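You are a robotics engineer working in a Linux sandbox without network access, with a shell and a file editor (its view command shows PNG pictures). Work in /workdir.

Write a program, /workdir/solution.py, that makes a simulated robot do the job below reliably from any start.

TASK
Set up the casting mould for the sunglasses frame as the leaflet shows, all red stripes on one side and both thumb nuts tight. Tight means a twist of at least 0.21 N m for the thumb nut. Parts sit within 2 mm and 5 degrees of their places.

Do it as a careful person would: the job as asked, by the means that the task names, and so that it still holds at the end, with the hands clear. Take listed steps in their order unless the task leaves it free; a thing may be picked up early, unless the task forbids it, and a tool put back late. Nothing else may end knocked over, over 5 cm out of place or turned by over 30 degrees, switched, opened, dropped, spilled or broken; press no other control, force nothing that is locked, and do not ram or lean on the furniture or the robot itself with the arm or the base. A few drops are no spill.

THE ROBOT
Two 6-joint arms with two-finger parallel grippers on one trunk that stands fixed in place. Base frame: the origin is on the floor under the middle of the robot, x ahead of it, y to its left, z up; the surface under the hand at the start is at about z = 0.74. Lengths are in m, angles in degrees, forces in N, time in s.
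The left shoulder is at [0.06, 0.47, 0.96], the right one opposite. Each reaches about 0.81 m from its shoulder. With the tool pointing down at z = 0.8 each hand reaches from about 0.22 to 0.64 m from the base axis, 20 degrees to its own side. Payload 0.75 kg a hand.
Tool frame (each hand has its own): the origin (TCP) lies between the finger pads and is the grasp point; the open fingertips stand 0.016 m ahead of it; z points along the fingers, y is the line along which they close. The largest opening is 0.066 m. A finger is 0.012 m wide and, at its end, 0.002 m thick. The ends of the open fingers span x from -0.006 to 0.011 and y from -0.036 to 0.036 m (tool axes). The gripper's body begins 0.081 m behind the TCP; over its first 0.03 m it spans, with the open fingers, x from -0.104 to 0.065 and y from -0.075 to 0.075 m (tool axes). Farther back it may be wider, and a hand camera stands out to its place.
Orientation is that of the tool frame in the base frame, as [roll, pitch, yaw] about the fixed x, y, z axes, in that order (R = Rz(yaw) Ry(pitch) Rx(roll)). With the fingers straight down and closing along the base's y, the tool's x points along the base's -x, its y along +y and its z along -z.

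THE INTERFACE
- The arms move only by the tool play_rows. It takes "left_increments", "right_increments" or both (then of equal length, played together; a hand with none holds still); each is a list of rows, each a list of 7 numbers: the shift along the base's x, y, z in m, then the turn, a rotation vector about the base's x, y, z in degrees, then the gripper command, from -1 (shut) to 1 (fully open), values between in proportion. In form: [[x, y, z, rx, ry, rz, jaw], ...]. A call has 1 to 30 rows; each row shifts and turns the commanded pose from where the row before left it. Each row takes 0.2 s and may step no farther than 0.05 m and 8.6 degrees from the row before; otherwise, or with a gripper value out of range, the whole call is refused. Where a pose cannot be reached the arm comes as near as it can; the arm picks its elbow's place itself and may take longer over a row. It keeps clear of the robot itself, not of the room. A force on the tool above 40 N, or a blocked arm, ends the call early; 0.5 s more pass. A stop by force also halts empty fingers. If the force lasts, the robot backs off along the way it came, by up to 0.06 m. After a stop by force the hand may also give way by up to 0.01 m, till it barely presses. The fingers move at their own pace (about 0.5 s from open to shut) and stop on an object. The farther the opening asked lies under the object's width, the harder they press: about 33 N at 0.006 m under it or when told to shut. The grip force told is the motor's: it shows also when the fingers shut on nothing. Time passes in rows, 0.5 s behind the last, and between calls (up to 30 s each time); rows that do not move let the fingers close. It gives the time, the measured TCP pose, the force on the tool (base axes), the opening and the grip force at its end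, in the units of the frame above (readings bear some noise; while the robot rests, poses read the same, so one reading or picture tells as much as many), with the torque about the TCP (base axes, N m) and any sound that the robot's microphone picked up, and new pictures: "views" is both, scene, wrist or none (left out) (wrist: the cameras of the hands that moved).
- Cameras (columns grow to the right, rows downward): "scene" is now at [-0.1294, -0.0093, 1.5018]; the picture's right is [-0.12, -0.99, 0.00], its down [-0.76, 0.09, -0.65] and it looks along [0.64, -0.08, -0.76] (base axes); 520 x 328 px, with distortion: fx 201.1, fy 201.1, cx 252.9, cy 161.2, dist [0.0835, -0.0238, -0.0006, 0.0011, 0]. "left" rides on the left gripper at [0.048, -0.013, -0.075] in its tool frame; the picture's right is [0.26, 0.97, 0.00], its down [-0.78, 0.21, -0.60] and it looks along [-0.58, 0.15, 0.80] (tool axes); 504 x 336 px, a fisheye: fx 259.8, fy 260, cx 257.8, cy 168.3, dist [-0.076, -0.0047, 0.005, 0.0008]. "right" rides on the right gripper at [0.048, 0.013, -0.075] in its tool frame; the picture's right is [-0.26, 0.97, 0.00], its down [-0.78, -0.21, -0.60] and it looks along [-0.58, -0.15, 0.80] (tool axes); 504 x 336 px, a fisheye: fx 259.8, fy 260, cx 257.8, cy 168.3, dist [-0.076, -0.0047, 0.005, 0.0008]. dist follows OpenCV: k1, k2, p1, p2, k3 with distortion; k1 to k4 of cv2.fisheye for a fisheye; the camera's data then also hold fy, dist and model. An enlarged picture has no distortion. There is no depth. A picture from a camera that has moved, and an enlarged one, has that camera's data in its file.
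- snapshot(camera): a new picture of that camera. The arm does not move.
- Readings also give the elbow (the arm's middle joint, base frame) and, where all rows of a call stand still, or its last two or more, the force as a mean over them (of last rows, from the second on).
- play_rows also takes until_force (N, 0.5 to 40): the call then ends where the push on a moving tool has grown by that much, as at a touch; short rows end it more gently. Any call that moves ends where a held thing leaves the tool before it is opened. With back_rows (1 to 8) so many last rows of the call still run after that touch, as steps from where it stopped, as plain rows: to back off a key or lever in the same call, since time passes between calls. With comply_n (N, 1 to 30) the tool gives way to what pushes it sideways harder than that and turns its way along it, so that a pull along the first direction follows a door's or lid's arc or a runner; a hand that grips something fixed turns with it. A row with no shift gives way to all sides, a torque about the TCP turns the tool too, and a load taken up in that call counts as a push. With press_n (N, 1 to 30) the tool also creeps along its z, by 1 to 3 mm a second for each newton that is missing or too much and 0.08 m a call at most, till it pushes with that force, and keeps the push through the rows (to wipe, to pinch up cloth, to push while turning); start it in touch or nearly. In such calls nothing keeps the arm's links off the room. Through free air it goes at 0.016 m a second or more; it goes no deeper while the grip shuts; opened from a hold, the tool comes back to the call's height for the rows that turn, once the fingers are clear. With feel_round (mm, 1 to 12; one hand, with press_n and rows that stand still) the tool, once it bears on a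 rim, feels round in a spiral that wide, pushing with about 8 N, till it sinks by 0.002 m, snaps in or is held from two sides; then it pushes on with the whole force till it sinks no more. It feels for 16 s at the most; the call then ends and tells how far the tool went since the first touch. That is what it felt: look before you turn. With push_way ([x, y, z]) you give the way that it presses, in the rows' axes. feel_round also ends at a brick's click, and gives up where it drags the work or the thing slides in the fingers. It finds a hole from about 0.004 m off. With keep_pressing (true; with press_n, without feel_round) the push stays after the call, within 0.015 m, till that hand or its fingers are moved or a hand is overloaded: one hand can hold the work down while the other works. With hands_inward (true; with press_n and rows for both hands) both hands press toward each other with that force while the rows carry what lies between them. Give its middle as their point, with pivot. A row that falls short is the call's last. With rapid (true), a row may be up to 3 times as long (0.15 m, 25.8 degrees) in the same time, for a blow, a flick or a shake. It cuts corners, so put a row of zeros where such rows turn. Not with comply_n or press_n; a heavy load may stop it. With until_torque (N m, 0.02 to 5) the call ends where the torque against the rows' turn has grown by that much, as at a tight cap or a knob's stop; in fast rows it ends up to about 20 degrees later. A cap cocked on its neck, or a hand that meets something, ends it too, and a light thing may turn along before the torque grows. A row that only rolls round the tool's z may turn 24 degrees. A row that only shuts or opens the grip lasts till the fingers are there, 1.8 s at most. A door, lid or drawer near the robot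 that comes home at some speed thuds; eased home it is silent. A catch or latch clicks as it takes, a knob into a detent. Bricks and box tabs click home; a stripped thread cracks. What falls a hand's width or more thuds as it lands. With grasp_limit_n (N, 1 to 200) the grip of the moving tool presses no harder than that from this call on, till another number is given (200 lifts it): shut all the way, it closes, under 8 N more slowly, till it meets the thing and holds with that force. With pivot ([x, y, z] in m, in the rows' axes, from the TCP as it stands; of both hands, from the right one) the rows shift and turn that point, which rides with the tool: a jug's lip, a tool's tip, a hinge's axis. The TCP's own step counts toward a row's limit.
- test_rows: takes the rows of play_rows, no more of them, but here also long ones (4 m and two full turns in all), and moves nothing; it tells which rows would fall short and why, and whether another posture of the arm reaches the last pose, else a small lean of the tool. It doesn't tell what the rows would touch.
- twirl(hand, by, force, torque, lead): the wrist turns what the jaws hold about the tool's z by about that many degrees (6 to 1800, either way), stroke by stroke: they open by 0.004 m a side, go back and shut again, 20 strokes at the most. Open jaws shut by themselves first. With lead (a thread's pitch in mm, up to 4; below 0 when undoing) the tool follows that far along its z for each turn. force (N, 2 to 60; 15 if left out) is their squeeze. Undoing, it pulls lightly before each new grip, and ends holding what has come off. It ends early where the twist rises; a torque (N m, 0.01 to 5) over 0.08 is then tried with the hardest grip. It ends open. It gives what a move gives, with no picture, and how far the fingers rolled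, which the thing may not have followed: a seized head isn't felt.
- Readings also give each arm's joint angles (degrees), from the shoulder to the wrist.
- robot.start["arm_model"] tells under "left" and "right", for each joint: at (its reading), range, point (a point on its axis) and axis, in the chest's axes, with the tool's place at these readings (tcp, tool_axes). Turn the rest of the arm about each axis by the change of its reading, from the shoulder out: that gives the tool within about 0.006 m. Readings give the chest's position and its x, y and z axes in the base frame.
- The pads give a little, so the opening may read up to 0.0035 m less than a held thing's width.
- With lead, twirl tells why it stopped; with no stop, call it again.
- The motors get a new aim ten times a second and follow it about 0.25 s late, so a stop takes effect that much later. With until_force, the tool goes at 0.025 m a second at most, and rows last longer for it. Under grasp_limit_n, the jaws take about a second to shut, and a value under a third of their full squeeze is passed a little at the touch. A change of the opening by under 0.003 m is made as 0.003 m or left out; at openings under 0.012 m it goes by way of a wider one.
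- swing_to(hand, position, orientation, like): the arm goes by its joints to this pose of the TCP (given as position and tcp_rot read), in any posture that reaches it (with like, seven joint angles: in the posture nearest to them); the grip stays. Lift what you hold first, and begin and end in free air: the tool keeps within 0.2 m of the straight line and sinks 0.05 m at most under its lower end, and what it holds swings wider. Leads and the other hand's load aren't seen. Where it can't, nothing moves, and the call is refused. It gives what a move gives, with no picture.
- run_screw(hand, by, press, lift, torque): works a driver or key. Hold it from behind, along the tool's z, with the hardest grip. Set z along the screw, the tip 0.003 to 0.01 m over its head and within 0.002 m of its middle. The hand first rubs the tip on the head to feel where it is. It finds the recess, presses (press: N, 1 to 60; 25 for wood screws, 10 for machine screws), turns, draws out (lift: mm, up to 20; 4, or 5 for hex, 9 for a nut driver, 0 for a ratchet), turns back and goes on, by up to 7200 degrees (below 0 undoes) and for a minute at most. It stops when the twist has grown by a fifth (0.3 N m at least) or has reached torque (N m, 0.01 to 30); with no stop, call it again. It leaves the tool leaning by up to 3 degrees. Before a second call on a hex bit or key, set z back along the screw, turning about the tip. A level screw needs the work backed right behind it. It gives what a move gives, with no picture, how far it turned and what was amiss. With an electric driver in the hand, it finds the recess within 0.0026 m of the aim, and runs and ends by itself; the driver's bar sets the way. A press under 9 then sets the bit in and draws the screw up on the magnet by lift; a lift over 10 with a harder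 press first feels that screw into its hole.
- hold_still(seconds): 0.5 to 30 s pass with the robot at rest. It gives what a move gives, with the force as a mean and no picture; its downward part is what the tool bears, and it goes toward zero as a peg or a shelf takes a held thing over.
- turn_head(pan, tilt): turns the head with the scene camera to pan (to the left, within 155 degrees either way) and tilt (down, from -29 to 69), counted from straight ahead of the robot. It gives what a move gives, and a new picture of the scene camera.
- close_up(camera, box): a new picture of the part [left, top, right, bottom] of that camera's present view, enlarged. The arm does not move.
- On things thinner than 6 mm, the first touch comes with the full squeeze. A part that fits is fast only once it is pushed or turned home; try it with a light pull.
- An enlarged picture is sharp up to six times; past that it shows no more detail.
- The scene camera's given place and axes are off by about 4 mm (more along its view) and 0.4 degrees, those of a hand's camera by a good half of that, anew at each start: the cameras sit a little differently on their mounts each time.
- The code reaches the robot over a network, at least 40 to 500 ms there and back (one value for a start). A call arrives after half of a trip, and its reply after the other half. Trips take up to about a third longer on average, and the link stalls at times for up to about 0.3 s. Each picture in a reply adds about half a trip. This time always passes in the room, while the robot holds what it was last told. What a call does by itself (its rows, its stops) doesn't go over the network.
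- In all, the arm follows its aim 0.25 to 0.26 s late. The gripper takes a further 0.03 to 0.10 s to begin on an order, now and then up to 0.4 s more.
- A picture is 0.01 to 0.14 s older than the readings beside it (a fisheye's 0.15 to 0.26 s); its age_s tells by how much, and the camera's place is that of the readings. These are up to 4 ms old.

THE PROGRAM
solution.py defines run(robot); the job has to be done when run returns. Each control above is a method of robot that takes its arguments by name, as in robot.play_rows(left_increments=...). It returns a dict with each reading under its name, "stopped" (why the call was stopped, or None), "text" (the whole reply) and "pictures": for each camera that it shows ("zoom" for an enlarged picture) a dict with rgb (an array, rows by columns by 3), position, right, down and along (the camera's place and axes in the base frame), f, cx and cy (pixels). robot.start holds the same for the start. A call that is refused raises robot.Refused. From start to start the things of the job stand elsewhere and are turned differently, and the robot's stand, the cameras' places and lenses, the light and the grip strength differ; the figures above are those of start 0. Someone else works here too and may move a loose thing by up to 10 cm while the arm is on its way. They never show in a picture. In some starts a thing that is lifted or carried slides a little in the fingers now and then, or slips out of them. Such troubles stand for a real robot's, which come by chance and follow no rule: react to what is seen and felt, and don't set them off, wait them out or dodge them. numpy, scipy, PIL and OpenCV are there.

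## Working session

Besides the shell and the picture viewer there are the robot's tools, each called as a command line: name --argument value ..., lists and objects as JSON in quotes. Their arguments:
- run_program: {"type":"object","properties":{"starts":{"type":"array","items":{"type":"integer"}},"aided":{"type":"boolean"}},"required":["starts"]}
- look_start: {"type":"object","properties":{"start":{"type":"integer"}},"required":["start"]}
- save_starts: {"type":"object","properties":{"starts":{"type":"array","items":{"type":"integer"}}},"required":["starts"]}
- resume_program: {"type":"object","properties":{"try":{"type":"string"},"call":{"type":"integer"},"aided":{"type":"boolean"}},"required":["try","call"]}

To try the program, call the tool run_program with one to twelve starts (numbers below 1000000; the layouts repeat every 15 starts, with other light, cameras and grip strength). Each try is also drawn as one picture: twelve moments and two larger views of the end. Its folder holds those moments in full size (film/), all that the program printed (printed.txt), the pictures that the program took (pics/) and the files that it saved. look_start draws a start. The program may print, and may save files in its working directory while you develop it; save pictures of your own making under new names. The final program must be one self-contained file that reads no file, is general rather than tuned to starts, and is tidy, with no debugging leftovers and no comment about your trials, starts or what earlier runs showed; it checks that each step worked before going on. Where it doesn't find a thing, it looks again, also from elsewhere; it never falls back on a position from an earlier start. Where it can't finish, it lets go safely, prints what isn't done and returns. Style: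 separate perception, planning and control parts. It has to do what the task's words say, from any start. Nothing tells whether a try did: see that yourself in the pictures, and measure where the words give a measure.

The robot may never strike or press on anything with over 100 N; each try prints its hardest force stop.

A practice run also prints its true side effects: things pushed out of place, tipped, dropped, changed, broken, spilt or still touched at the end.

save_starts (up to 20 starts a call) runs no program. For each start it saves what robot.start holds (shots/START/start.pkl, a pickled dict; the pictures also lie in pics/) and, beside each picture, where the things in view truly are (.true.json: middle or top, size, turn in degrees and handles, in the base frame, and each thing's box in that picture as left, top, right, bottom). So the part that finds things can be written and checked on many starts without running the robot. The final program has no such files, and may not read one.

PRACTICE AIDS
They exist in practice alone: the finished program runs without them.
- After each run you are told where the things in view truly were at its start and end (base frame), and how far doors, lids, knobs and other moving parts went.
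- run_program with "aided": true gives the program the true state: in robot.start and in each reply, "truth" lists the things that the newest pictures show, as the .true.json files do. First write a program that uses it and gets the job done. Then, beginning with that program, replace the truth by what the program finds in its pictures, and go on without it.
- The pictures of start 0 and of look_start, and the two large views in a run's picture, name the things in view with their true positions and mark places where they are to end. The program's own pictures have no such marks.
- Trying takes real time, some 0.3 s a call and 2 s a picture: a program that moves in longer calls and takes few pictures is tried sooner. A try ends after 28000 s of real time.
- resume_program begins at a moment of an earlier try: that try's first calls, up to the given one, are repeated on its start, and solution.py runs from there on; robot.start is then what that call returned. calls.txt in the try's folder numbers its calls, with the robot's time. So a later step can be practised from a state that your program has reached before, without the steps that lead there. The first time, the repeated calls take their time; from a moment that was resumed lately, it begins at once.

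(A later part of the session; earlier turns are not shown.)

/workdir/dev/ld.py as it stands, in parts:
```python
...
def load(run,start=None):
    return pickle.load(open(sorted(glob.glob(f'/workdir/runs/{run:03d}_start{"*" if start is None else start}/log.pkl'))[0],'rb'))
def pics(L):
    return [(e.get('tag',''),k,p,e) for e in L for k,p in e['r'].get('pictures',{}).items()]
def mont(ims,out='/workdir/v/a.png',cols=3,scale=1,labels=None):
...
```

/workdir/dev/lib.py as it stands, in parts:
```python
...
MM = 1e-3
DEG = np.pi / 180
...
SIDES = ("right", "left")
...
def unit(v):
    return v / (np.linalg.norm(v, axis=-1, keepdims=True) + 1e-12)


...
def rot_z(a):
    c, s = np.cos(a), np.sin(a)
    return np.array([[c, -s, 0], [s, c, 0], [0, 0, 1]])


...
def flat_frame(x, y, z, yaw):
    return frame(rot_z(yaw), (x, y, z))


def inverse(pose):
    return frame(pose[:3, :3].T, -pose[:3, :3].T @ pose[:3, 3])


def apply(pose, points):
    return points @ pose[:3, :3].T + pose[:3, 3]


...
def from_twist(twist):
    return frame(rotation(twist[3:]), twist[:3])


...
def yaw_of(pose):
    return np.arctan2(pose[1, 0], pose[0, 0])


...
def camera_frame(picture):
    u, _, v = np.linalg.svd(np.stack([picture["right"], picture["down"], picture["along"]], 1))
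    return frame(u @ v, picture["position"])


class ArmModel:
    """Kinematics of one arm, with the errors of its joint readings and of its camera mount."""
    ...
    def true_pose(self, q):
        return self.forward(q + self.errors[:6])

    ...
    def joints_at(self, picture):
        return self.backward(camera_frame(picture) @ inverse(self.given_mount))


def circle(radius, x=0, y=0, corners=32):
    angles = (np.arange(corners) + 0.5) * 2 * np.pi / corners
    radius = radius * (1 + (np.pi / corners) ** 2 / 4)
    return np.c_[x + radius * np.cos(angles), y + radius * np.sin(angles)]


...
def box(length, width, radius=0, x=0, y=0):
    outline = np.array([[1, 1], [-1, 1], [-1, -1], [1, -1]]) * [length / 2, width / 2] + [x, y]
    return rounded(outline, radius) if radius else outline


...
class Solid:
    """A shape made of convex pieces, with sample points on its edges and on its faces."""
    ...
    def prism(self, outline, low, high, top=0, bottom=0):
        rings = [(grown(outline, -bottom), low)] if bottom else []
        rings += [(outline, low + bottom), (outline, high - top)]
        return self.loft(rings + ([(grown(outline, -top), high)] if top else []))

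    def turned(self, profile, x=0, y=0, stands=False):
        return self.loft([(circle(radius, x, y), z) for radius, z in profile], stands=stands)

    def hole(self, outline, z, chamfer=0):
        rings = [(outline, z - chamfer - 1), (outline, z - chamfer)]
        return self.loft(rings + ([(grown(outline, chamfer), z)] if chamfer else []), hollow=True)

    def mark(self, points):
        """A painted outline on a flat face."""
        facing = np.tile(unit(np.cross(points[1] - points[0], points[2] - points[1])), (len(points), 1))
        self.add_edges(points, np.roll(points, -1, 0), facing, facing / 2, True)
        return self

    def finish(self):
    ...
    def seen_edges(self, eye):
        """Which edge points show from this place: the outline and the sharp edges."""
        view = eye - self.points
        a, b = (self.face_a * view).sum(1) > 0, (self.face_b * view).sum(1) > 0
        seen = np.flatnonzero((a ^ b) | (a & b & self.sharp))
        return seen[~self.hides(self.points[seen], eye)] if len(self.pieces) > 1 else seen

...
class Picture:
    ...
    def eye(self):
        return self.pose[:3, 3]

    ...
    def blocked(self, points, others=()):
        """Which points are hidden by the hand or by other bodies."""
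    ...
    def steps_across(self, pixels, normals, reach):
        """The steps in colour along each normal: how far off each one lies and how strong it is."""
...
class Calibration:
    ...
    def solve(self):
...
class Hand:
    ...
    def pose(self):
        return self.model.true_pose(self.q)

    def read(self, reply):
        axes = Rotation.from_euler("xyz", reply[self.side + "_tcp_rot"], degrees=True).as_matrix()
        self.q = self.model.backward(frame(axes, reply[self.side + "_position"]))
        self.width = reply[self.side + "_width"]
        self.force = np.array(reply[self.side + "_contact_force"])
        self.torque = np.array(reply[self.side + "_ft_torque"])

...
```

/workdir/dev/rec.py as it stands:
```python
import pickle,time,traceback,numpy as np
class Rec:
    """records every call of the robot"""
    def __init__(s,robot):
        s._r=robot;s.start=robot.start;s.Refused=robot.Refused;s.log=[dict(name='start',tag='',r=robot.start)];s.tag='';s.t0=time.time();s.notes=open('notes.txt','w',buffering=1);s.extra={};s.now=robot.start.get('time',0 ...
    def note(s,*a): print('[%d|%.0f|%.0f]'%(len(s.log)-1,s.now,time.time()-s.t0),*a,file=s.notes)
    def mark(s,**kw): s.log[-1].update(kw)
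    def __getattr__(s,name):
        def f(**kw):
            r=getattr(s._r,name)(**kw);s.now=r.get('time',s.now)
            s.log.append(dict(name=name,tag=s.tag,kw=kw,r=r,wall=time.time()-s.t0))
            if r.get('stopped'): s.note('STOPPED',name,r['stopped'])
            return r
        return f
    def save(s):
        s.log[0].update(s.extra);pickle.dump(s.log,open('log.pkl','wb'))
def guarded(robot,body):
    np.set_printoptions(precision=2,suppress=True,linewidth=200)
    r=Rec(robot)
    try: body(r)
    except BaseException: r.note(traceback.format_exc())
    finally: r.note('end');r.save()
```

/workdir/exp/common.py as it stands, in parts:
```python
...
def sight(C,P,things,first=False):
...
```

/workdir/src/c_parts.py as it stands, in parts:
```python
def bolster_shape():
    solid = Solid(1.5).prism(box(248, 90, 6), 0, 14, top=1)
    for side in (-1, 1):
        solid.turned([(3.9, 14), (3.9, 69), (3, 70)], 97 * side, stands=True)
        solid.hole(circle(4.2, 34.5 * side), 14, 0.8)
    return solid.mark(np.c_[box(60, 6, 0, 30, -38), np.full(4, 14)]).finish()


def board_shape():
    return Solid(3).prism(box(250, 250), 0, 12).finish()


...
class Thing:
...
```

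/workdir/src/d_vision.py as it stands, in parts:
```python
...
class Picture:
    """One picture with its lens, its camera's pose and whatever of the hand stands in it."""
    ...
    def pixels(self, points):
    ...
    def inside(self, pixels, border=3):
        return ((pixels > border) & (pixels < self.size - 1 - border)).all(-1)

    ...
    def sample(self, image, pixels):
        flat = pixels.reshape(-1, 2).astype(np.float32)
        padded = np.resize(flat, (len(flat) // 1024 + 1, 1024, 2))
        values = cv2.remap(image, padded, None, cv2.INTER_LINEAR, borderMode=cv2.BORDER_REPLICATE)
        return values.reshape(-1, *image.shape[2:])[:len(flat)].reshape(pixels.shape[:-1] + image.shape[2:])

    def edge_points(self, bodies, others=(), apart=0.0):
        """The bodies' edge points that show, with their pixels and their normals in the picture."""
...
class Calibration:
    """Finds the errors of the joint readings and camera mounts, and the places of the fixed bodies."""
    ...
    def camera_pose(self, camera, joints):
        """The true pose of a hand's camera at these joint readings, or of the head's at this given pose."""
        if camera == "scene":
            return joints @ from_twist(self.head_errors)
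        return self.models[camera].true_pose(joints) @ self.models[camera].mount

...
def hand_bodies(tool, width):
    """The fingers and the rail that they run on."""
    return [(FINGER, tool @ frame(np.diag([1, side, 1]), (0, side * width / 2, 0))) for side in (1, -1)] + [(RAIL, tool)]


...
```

View /workdir/v/a.png

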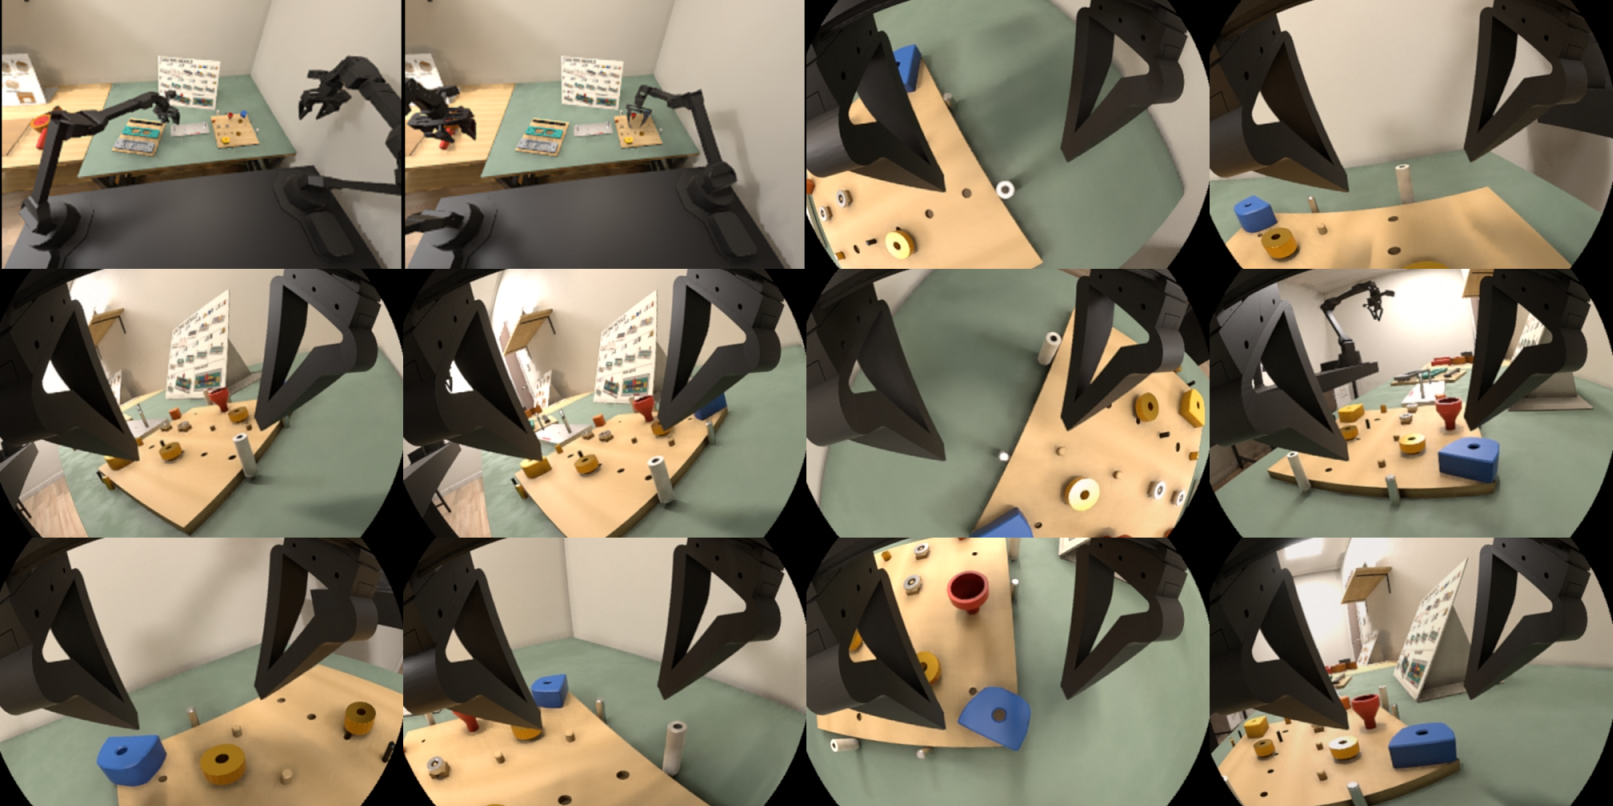

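```bash
cd /workdir/dev; cat > t3.py <<'EOF'
from ld import *; from lib import *
import pickle,glob
def survey(st):
    return pickle.load(open(glob.glob(f'/workdir/runs/00[45]_start{st}/survey.pkl')[0],'rb'))
if __name__=='__main__':
    s=survey(0);print(type(s),[k for k in s] if isinstance(s,dict) else [type(x) for x in s])
EOF
python3 t3.py; cat ../runs/005_start8/solution.py | head -30
```

```text
<class 'list'> [<class 'dict'>, <class 'dict'>, <class 'dict'>, <class 'dict'>]
import numpy as np, pickle, json
def run(robot):
    r=robot.start
    L=np.array(r['left_position']);R=np.array(r['right_position'])
    dl=np.array([0.25,0.45,1.10])-L; dr=np.array([0.25,-0.55,1.12])-R
    n=14
    r=robot.play_rows(left_increments=[list(dl/n)+[0,0,0,1]]*n, right_increments=[list(dr/n)+[0,0,0,1]]*n)
    r=robot.turn_head(pan=0,tilt=50)
    out=[r]
    def px(c,P):
        d=np.array(P)-c['position']; z=d@c['along']
        return np.array([c['cx']+c['f']*(d@c['right'])/z, c['cy']+c['f']*(d@c['down'])/z])
    c=r['pictures']['scene']
    for P,w in [((0.48,-0.34,0.75),50),((0.48,0.0,0.75),45),((0.5,0.25,0.75),50)]:
        u,v=px(c,P)
        out.append(robot.close_up(camera='scene',box=[int(u-w),int(v-w*0.63),int(u+w),int(v+w*0.63)]))
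    pickle.dump(out,open('survey.pkl','wb'))
```

```bash
cd /workdir/dev; cat > t4.py <<'EOF'
from t3 import *
ims=[]
for st in (0,1,3,6,11,12,13,14):
    c=survey(st)[0]['pictures']['scene'];P=Picture(c,camera_frame(c))
    X,Y=np.meshgrid(np.arange(1.2,.15,-.004),np.arange(.8,-.9,-.004),indexing='ij')
    im=P.sample(P.rgb,P.pixels(np.dstack([X,Y,np.full(X.shape,.74)]))).clip(0,255).astype(np.uint8)
    for x in np.arange(.2,1.2,.1): im[int((1.2-x)/.004),::3]=(255,0,0)
    for y in np.arange(-.8,.8,.1): im[::3,int((.8-y)/.004)]=(255,0,0) if abs(y)>.01 else (0,0,255)
    ims.append(im)
mont(ims,cols=4,labels=(0,1,3,6,11,12,13,14))
EOF
python3 t4.py
```

```text
(no output)
```

View /workdir/v/a.png

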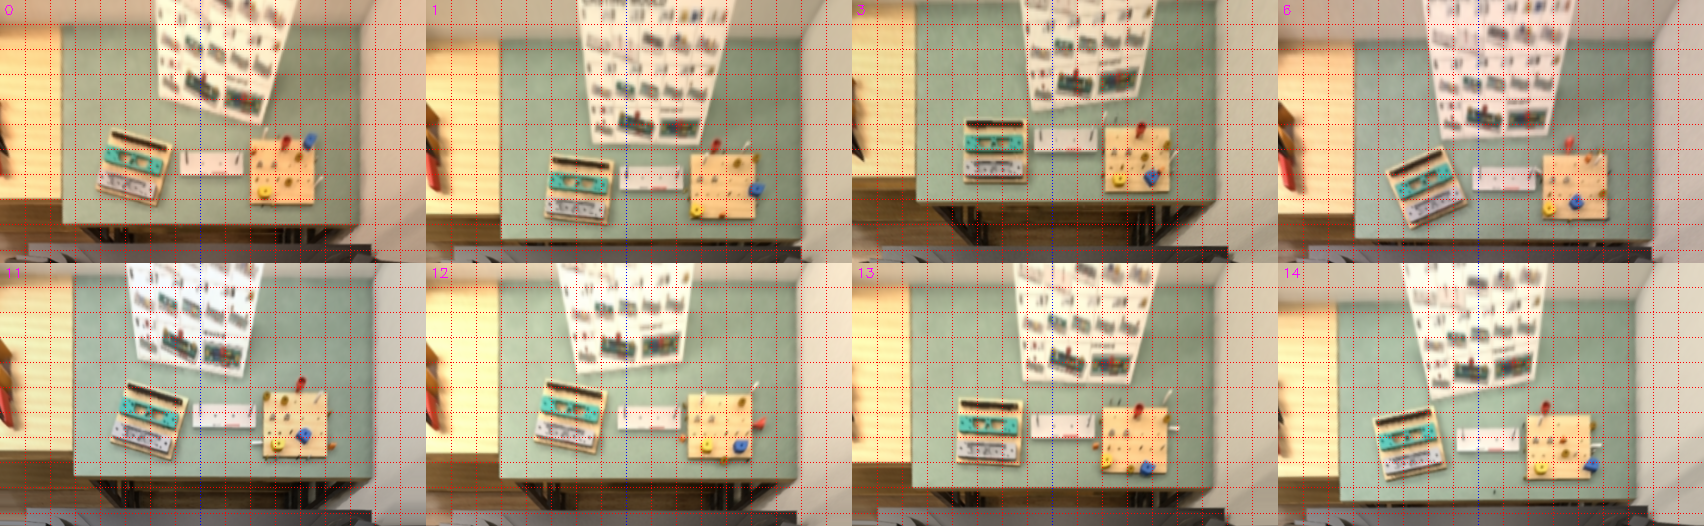

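```bash
cd /workdir/dev; cat > t5.py <<'EOF'
from ld import *; from lib import *
import sys
exec(open('../exp/common.py').read())
np.set_printoptions(precision=2,suppress=True,linewidth=200)
def wrap(M,C,h,c,w=.066):
    q=M[h].joints_at(c);P=Picture(c,C.camera_pose(h,q),hand_bodies(M[h].true_pose(q),w));P.camera,P.joints=h,q;return P
def over(P,bodies,scale=1,others=()):
    im=cv2.resize(P.data['rgb'],None,fx=scale,fy=scale,interpolation=cv2.INTER_CUBIC)
    _,uv,_=P.edge_points(bodies,others)
    for u,v in (uv+.5)*scale-.5: im[int(round(v)),int(round(u))]=(255,0,255)
    return im
if __name__=='__main__':
    L=load(11,3);M={h:ArmModel(h,L[0]['r']) for h in SIDES};C=Calibration(M);bx=(.584,-.045)
    B=Thing(bolster_shape(),flat_frame(*bx,.74,-90*DEG));BD=Thing(board_shape(),flat_frame(bx[0]-.03,bx[1]-.28,.74,-90*DEG));ims=[]
    for i,(t,h,c,e) in enumerate([p for p in pics(L) if p[0]=='cal'][:6]):
        P=wrap(M,C,h,c);n=len(C.sightings);sight(C,P,[B,BD],i<3);ims.append(over(P,[B.body,BD.body]))
        print(len(C.sightings)-n,M[h].errors[:6]/DEG,B.pose[:2,3]/MM,yaw_of(B.pose)/DEG,BD.pose[:2,3]/MM,yaw_of(BD.pose)/DEG)
    mont(ims)
EOF
python3 t5.py
```

```text
1 [ 0.    0.08 -0.05  0.23 -1.2   0.38] [584. -45.] -90.0 [ 567.41 -321.06] -88.18349368776909
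1 [ 0.    0.18 -0.15  0.23 -1.06  0.4 ] [584. -45.] -90.0 [ 564.49 -321.83] -88.12019975735181
1 [ 0.    0.33 -0.39  0.42 -1.27 -0.68] [584. -45.] -90.0 [ 570.19 -320.05] -87.06285709846553
1 [ 0.   -0.78  1.2   0.18 -2.54  0.15] [584. -45.] -90.0 [ 569.18 -321.4 ] -88.3730545293274
0 [ 0.   -0.78  1.2   0.18 -2.54  0.15] [584. -45.] -90.0 [ 569.18 -321.41] -88.37329595272979
1 [ 0.   -0.72  1.65 -0.42 -2.44  1.82] [584. -45.] -90.0 [ 562.31 -325.06] -89.63456278238873
```

View /workdir/v/a.png

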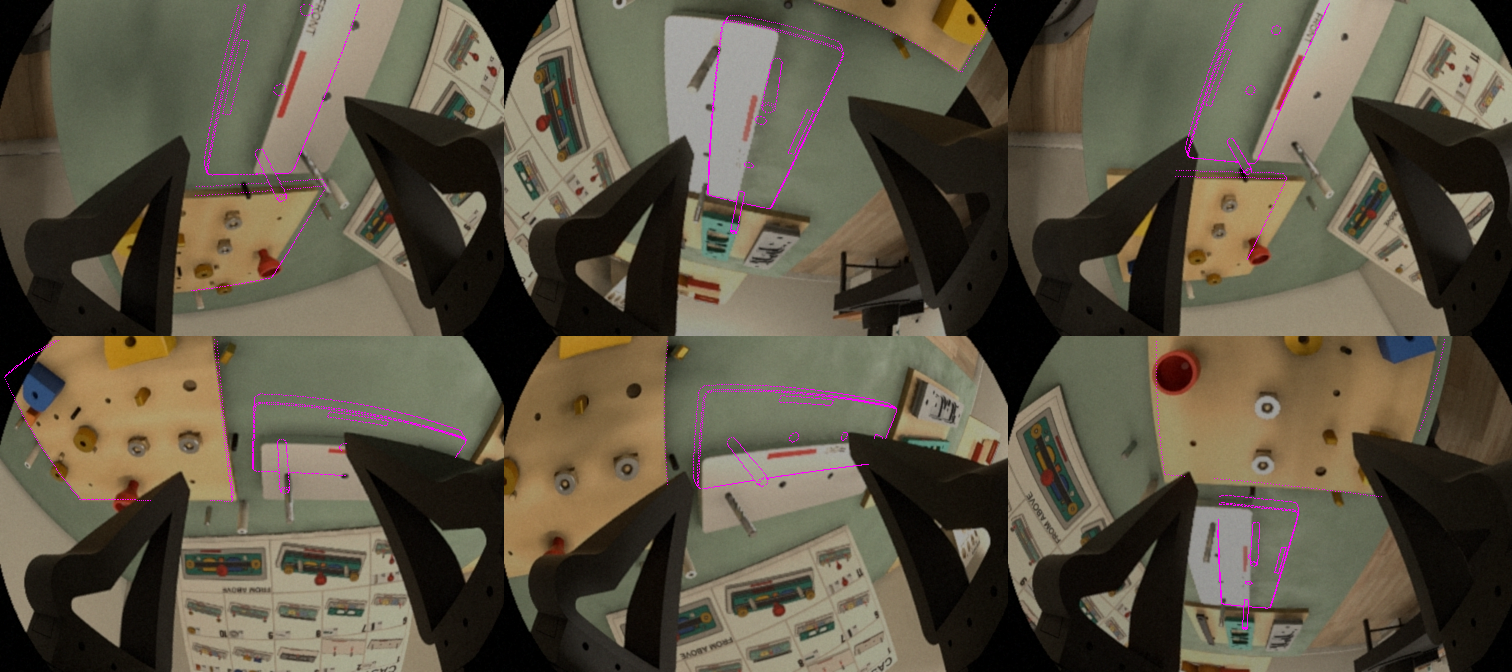

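```bash
cd /workdir/dev; cat > t6.py <<'EOF'
from t3 import *
np.set_printoptions(precision=2,suppress=True,linewidth=200)
def chroma(rgb):
    l=np.log(rgb+8);return np.stack([l[...,0]-l[...,1],l[...,2]-l[...,1],l.mean(-1)],-1)
import collections
acc=collections.defaultdict(list)
for st in range(15):
    S=survey(st);tr={}
    for r in S:
        for t in r.get('truth',[]): tr[(t['name'],tuple(t['centre']))]=t
    Ps=[Picture(r['pictures']['zoom'],camera_frame(r['pictures']['zoom'])) for r in S[1:]]
    def col(P3):
        for P in Ps:
            uv=P.pixels(P3)
            if P.inside(uv).mean()>.6: return np.median(chroma(P.sample(P.rgb,uv[P.inside(uv)])),0)
    g=np.random.default_rng(0).uniform(-1,1,(300,3))*[1,1,0]
    tb=col(g*[.06,.1,0]+[.36,0,.74]);acc['table'].append(tb)
    for (n,c),t in tr.items():
        z=t['foot_top_z'][1] if 'bolster' not in n else .754
        if 'board' in n: z=.752
        if t.get('tilt'): z=c[2]
        v=col((g*np.array(t['size'])*.35)@rot_z(t['yaw']*DEG).T+[c[0],c[1],z])
        if v is not None and max(t['size'])>.019: acc[n].append(v-tb)
    print(st,[(n[:5],c[:2],t['yaw']) for (n,c),t in tr.items() if 'bolster' in n or 'right' in n],tb)
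for n,v in acc.items(): v=np.array(v);print('%-24s'%n,len(v),'mean',v.mean(0),'sd',v.std(0),'min',v.min(0),'max',v.max(0))
EOF
python3 t6.py
```

```text
0 [] [ 0.01 -0.2   4.94]
1 [] [-0.05 -0.19  4.97]
2 [] [-0.04 -0.17  4.85]
3 [] [ 0.26 -0.54  4.29]
4 [] [-0.08 -0.17  4.81]
5 [] [-0.09 -0.15  4.95]
6 [] [-0.04 -0.11  4.91]
7 [] [-0.1  -0.14  4.92]Traceback (most recent call last):
  File "/workdir/dev/t6.py", line 23, in <module>
    if v is not None and max(t['size'])>.019: acc[n].append(v-tb)
                                                            ~^~~
TypeError: unsupported operand type(s) for -: 'float' and 'NoneType'
```

```bash
cd /workdir/dev; cat >> t3.py <<'EOF'
import json
def truth(st):
    tr={}
    for f in glob.glob(f'/workdir/shots/{st}/pics/*.true.json'):
        for t in json.load(open(f))['things']: tr[(t['name'],tuple(t['centre']))]=t
    for r in survey(st):
        for t in r.get('truth',[]): tr[(t['name'],tuple(t['centre']))]=t
    return list(tr.values())
EOF
sed -i 's/^if __name__.*$/if 0:/' t3.py
python3 - <<'EOF'
import re
s=open('t6.py').read()
s=s.replace("""S=survey(st);tr={}
    for r in S:
        for t in r.get('truth',[]): tr[(t['name'],tuple(t['centre']))]=t""","S=survey(st);tr={(t['name'],tuple(t['centre'])):t for t in truth(st)}")
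s=s.replace("tb=col(g*[.06,.1,0]+[.36,0,.74])","w=[t for t in tr.values() if 'washer' in t['name']][0]['centre'];tb=col(g*[.015,.1,0]+[w[0]-.11,-.05,.74])")
s=s.replace("print(st,","print(st,len(tr),")
open('t6.py','w').write(s)
EOF
python3 t6.py
```

```text
0 19 [] [ 0.01 -0.2   4.94]
1 18 [] [-0.05 -0.19  4.97]
2 19 [] [-0.04 -0.17  4.85]
3 18 [] [-0.06 -0.19  5.06]
4 18 [] [-0.08 -0.17  4.81]
5 19 [] [-0.09 -0.15  4.95]
6 19 [] [-0.05 -0.11  4.92]
7 16 [] [-0.1  -0.14  4.92]
8 17 [] [-0.05 -0.15  5.07]
9 19 [] [-0.06 -0.16  4.96]Traceback (most recent call last):
  File "/workdir/dev/t6.py", line 21, in <module>
    if v is not None and max(t['size'])>.019: acc[n].append(v-tb)
                                                            ~^~~
TypeError: unsupported operand type(s) for -: 'float' and 'NoneType'
```

```bash
cd /workdir/dev; cat > t6.py <<'EOF'
from t3 import *
np.set_printoptions(precision=2,suppress=True,linewidth=200)
def chroma(rgb):
    l=np.log(rgb+8);return np.stack([l[...,0]-l[...,1],l[...,2]-l[...,1],l.mean(-1)],-1)
import collections
acc=collections.defaultdict(list);ims=[]
for st in range(15):
    S=survey(st);tr=truth(st)
    Ps=[Picture(r['pictures']['zoom'],camera_frame(r['pictures']['zoom'])) for r in S[1:]]
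    def col(P3):
        for P in Ps:
            uv=P.pixels(P3)
            if P.inside(uv).mean()>.6: return np.median(chroma(P.sample(P.rgb,uv[P.inside(uv)])),0)
    g=np.random.default_rng(0).uniform(-1,1,(300,3))*[1,1,0]
    c=chroma(Ps[1].rgb).reshape(-1,3);h,a,b=np.histogram2d(c[:,0],c[:,1],[np.arange(-.3,.1,.01),np.arange(-.4,.1,.01)]);i,j=np.unravel_index(ndimage.gaussian_filter(h,1.5).argmax(),h.shape)
    tb=np.median(c[np.hypot(c[:,0]-a[i],c[:,1]-b[j])<.04],0);acc['table'].append(tb)
    c=chroma(Ps[0].rgb).reshape(-1,3)-tb;acc['wood'].append(np.median(c[(c[:,0]>.2)&(c[:,1]<-.1)],0))
    for t in tr:
        n,c=t['name'],t['centre'];z=t['foot_top_z'][1] if 'bolster' not in n else .754
        if 'board' in n: continue
        if t.get('tilt'): z=c[2]
        v=col((g*np.array(t['size'])*.35)@rot_z(t['yaw']*DEG).T+[c[0],c[1],z])
        if v is not None and max(t['size'])>.019: acc[n].append(v-tb)
    X,Y=np.meshgrid(np.arange(.8,.3,-.002),np.arange(.2,-.25,-.002),indexing='ij');P=Ps[1]
    im=P.sample(P.rgb,P.pixels(np.dstack([X,Y,np.full(X.shape,.754)]))).clip(0,255).astype(np.uint8)
    for x in np.arange(.3,.8,.1): im[min(int((.8-x)/.002),249),::3]=(255,0,0)
    im[::3,100]=(0,0,255);im[::3,150]=(255,0,0);ims.append(im)
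for n,v in acc.items(): v=np.array(v);print('%-18s'%n,len(v),'mean',v.mean(0),'sd',v.std(0),'min',v.min(0),'max',v.max(0))
mont(ims,cols=8,labels=range(15))
EOF
python3 t6.py
```

```text
table              15 mean [-0.06 -0.16  4.95] sd [0.03 0.03 0.08] min [-0.1  -0.21  4.8 ] max [ 0.01 -0.1   5.06]
wood               15 mean [ 0.28 -0.21  0.14] sd [0.   0.   0.03] min [ 0.28 -0.22  0.03] max [ 0.28 -0.2   0.17]
cavity plate       15 mean [ 0.1   0.13 -0.  ] sd [0.   0.   0.03] min [ 0.09  0.13 -0.07] max [0.1  0.13 0.07]
cover plate        15 mean [-0.5  -0.06 -0.16] sd [0.08 0.05 0.05] min [-0.61 -0.14 -0.25] max [-0.36  0.02 -0.11]
clamp bar          12 mean [ 0.16  0.06 -1.14] sd [0.04 0.09 0.39] min [ 0.12 -0.13 -1.37] max [0.25 0.14 0.03]
blue lens core     14 mean [-0.35  0.59 -0.32] sd [0.05 0.03 0.04] min [-0.4   0.5  -0.44] max [-0.18  0.61 -0.26]
yellow lens core   15 mean [ 0.35 -1.21 -0.1 ] sd [0.03 0.15 0.05] min [ 0.23 -1.34 -0.15] max [ 0.37 -0.7   0.07]
nose core          14 mean [ 0.52 -0.52 -0.17] sd [0.21 0.27 0.26] min [ 0.   -0.91 -0.95] max [ 0.76 -0.01  0.13]
hinge insert       29 mean [ 0.23 -0.4  -0.25] sd [0.14 0.4  0.35] min [-0.   -1.16 -0.86] max [ 0.42 -0.01  0.21]
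guide pin          28 mean [ 0.14 -0.08 -0.46] sd [0.11 0.1  0.66] min [-0.   -0.21 -2.1 ] max [0.29 0.1  0.22]
thick washer       30 mean [ 0.23 -0.1  -0.02] sd [0.04 0.07 0.12] min [ 0.17 -0.21 -0.16] max [0.28 0.02 0.22]
vent riser         24 mean [ 0.11 -0.03  0.04] sd [0.09 0.16 0.28] min [ 0.01 -0.74 -0.48] max [0.34 0.12 0.51]
pouring funnel     10 mean [ 1.13 -0.13 -0.79] sd [0.36 0.05 0.41] min [ 0.21 -0.19 -1.32] max [ 1.53 -0.04 -0.14]
thumb nut          16 mean [ 0.34 -0.83 -0.46] sd [0.1  0.41 0.31] min [ 0.01 -1.28 -0.81] max [ 0.47 -0.01  0.13]
core pin           28 mean [ 0.18 -0.1  -0.08] sd [0.11 0.1  0.16] min [-0.   -0.26 -0.37] max [0.29 0.05 0.2 ]
bolster plate      1 mean [0.14 0.07 0.26] sd [0. 0. 0.] min [0.14 0.07 0.26] max [0.14 0.07 0.26]
```

View /workdir/v/a.png

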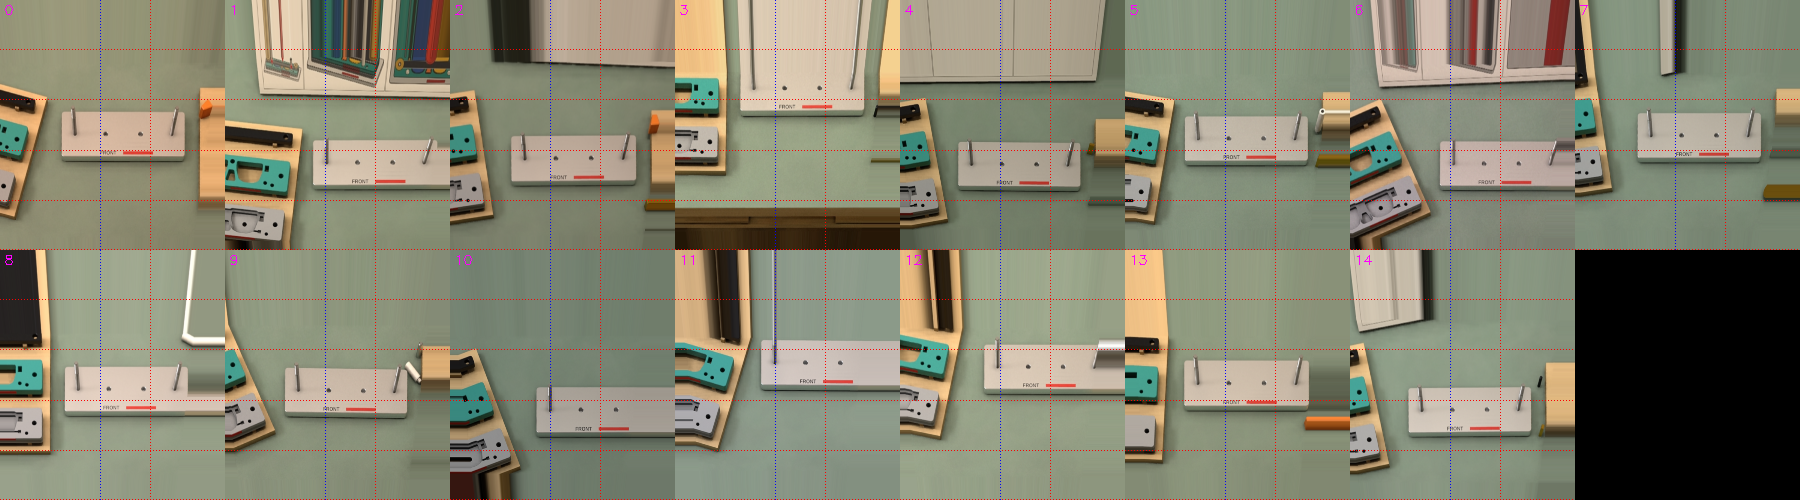

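```bash
cd /workdir
cd dev; cat > sb.py <<'EOF'
"""shape bundle: shape parameters (mm / deg) + per-station camera corrections"""
from t5 import *
import lib,os
def calibrated(run,st,bx,bd):
    f=f'/tmp/cal{run}_{st}.pkl';L=load(run,st);M={h:ArmModel(h,L[0]['r']) for h in SIDES};C=Calibration(M)
    B=Thing(bolster_shape(),flat_frame(*bx,.74,-90*DEG));BD=Thing(board_shape(),flat_frame(*bd,.74,-90*DEG));n={h:0 for h in SIDES}
    if os.path.exists(f):
        e,B.pose,BD.pose=pickle.load(open(f,'rb'))
        for h in SIDES: M[h].errors=e[h]
    else:
        for t,h,c,e in pics(L):
            if h in SIDES and (t=='cal' or t[:3] in('bol','was','nut','hin','yel')): sight(C,wrap(M,C,h,c),[B,BD],n[h]<3);n[h]+=1
        pickle.dump(({h:M[h].errors for h in SIDES},B.pose,BD.pose),open(f,'wb'))
    return L,M,C,B,BD
def stations(L,M,C,pred):
    out=[];w={h:.066 for h in SIDES}
    for e in L[1:]:
        for h in SIDES: w[h]=e['r'].get(h+'_width',w[h])
        if e['name'] in('snapshot','close_up') and pred(e['tag']):
            h=e['kw']['camera'];P=wrap(M,C,h,list(e['r']['pictures'].values())[0],w[h]);P.tag=e['tag'];P.width=w[h];P.entry=e
            if e['name']=='snapshot': out.append([])
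            out[-1].append(P)
    return out
class Counts:
    rec=[];use=None
def counts_for(s,c):
    if Counts.use is not None: return Counts.use.pop(0)
    Counts.rec.append(c);return c
Solid.counts_for=counts_for
def linear(P):
    P.rgb=255*(cv2.GaussianBlur((P.data['rgb']/255.).astype(np.float32)**2.2,(0,0),.7))
def bundle(ST,build,th,reaches=(10,6,4,3,3),fixed=(),prior={},cam=(.5*MM,.12*DEG),verbose=True):
    th=dict(th);keys=[k for k in th if k not in fixed];nk=len(keys);tot=np.zeros(6*len(ST))
    for reach in reaches:
        Counts.rec=[];Counts.use=None;S=build(th);cn=list(Counts.rec);WP=lambda S:[apply(F,s.points) for s,F in S];W0=WP(S);dW=[]
        for k in keys:
            Counts.use=list(cn);dW.append([(a-b)/.01 for a,b in zip(WP(build({**th,k:th[k]+.01})),W0)])
        Counts.use=None;rows=[]
        for g,st in enumerate(ST):
            for P in st:
                Ps=[];Ds=[];dP=[]
                for j,(s,F) in enumerate(S):
                    i=s.seen_edges(apply(inverse(F),P.eye));i=i[P.inside(P.pixels(W0[j][i]))];i=i[~P.blocked(W0[j][i],S[:j]+S[j+1:])]
                    Ps.append(W0[j][i]);Ds.append(s.ways[i]@F[:3,:3].T);dP.append(np.array([d[j][i] for d in dW]).reshape(nk,len(i),3))
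                X=np.concatenate(Ps);Dd=np.concatenate(Ds);dP=np.concatenate(dP,1)
                if len(X)<5: continue
                uv=P.pixels(X);n=unit(P.pixels(X+1e-4*Dd)-uv)[:,::-1]*[-1,1];off,stg=P.steps_across(uv,n,reach)
                G=((P.pixels(X[:,None]+1e-5*np.eye(3))-uv[:,None])*n[:,None]).sum(-1)/1e-5
                J=np.zeros((len(X),nk+6*len(ST)));J[:,:nk]=(dP*G).sum(2).T
                Gc=G@P.pose[:3,:3];J[:,nk+6*g:nk+6*g+6]=-np.c_[Gc,np.cross(apply(inverse(P.pose),X),Gc)]
                rows.append((J,off,stg))
        J,off,stg=map(np.concatenate,zip(*rows));x=np.zeros(J.shape[1])
        pw=np.r_[[1/prior.get(k,1.5)**2 for k in keys],np.tile([1/cam[0]**2]*3+[1/cam[1]**2]*3,len(ST))]
        for sig in np.geomspace(reach/1.5,max(reach/6,.7),8):
            w=stg*np.exp(-.5*((off-(J@x)[:,None])/sig)**2);t=w.sum(1);tgt=(w*off).sum(1)/(t+1e-9);wi=t/(t+2)
            A=(J.T*wi)@J/(4*sig**2)+np.diag(pw);x=np.linalg.solve(A,(J.T*wi)@tgt/(4*sig**2)-pw*np.r_[np.zeros(nk),tot])
        for i,k in enumerate(keys): th[k]+=x[i]
        tot+=x[nk:]
        for g,st in enumerate(ST):
            for P in st: P.pose=P.pose@from_twist(x[nk+6*g:nk+6*g+6])
    Cv=np.sqrt(np.diag(np.linalg.inv(A)))
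    if verbose: print(' '.join('%s=%.2f'%(k,th[k])+('(%.1f)'%Cv[i] if Cv[i]>.12 else '') for i,k in enumerate(keys)),'| inl %.2f rms %.2f cam %.2fmm'%(wi.mean(),np.sqrt((wi*(tgt-J@x)**2).sum()/wi.sum()),np.sqrt((tot.reshape(-1,6)[:,:3]**2).mean())/MM))
    return th
def at(t,z=740): return flat_frame(t['X']*MM,t['Y']*MM,t.get('Z',z)*MM,t.get('A',0)*DEG)
EOF
cat > g1.py <<'EOF'
from sb import *
D0=calibrated(11,0,(.529,-.045),(.499,-.325));D3=calibrated(11,3,(.634,-.045),(.554,-.325))
if __name__=='__main__':
  for L,M,C,B,BD in(D0,D3):
    print([M[h].errors[:6]/DEG for h in SIDES],M['right'].errors[6:9]/MM,B.pose[:2,3]/MM,yaw_of(B.pose)/DEG,BD.pose[:2,3]/MM)
    def bol(t):
        s=Solid(1).prism(box(t['L'],t['W'],t['br']),0,t['bt'],top=t['bc'])
        for sx in(-1,1):
            s.turned([(t['sr'],t['bt']),(t['sr'],t['sh']-t['sc']),(t['sr']-t['sd'],t['sh'])],sx*t['sx'],0,stands=True)
            s.hole(circle(t['hr'],sx*t['hx'],t['hy']),t['bt'],t['hc'])
        return [(s.mark(np.c_[box(t['rw'],t['rh'],0,t['rx'],t['ry']),np.full(4,t['bt'])]).finish(),at(t))]
    th=dict(X=B.pose[0,3]/MM,Y=B.pose[1,3]/MM,A=yaw_of(B.pose)/DEG,L=248,W=90,br=6,bt=14,bc=1,sr=3.9,sh=70,sc=1,sd=1,sx=97,hr=4.2,hx=34.5,hy=0,hc=.8,rw=60,rh=6,rx=30,ry=-38)
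    for lin in(0,1):
        ST=stations(L,M,C,lambda t:t[:3] in('bol','cal'))
        if lin: [linear(P) for s in ST for P in s]
        t=bundle(ST,bol,th,(6,4,3,3))
    if L is D0[0]: mont([over(P,bol(t)) for s in ST for P in s[1:2] if P.tag[:3]=='bol'])
EOF
python3 g1.py
```

```text
[array([-0.95,  0.17, -0.5 ,  2.59,  0.66,  1.07]), array([-0.14,  0.15, -0.14,  0.2 , -0.27, -1.49])] [ 0.89  1.49 -5.27] [529.28 -45.13] -90.13693252409554 [ 498.85 -324.83]
X=529.38 Y=-44.79 A=-90.14 L=247.79(0.1) W=89.04 br=6.07 bt=13.14 bc=0.01 sr=3.88 sh=69.87 sc=1.80(0.1) sd=0.89 sx=96.80 hr=3.84(1.1) hx=35.09 hy=-0.12 hc=0.44(1.1) rw=59.78(0.2) rh=6.01 rx=30.36 ry=-38.17 | inl 0.78 rms 0.39 cam 0.49mm
X=529.05 Y=-44.92 A=-90.10 L=246.37(0.1) W=88.39 br=5.41 bt=14.35 bc=-0.01 sr=3.95 sh=70.44 sc=1.86 sd=0.98 sx=96.84 hr=4.02(1.1) hx=35.01 hy=-0.37 hc=0.62(1.1) rw=59.95(0.2) rh=6.11 rx=30.09 ry=-37.96 | inl 0.76 rms 0.40 cam 0.48mm
[array([ 0.16,  0.15, -0.22, -0.27, -0.28,  2.26]), array([ 0.63,  0.06, -0.1 , -1.33,  0.44, -0.63])] [-2.71 -0.57  1.27] [629.62 -44.12] -89.89972093625549 [ 555.01 -323.92]
X=629.67(0.1) Y=-44.50 A=-89.89 L=247.59(0.1) W=89.70 br=5.97 bt=14.07 bc=0.58 sr=3.69 sh=70.02 sc=1.50 sd=1.13 sx=97.08 hr=3.80 hx=34.93 hy=-0.25 hc=0.16 rw=59.42(0.2) rh=6.03 rx=29.81 ry=-37.85 | inl 0.75 rms 0.50 cam 0.37mm
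X=629.55(0.1) Y=-44.54(0.1) A=-89.89 L=246.66(0.1) W=89.03 br=6.04 bt=14.56 bc=0.39 sr=3.80 sh=70.74 sc=1.88 sd=1.05 sx=96.93 hr=3.83(1.1) hx=34.88 hy=-0.35 hc=0.43(1.1) rw=59.79(0.2) rh=6.19 rx=29.70 ry=-37.77 | inl 0.74 rms 0.46 cam 0.39mm
```

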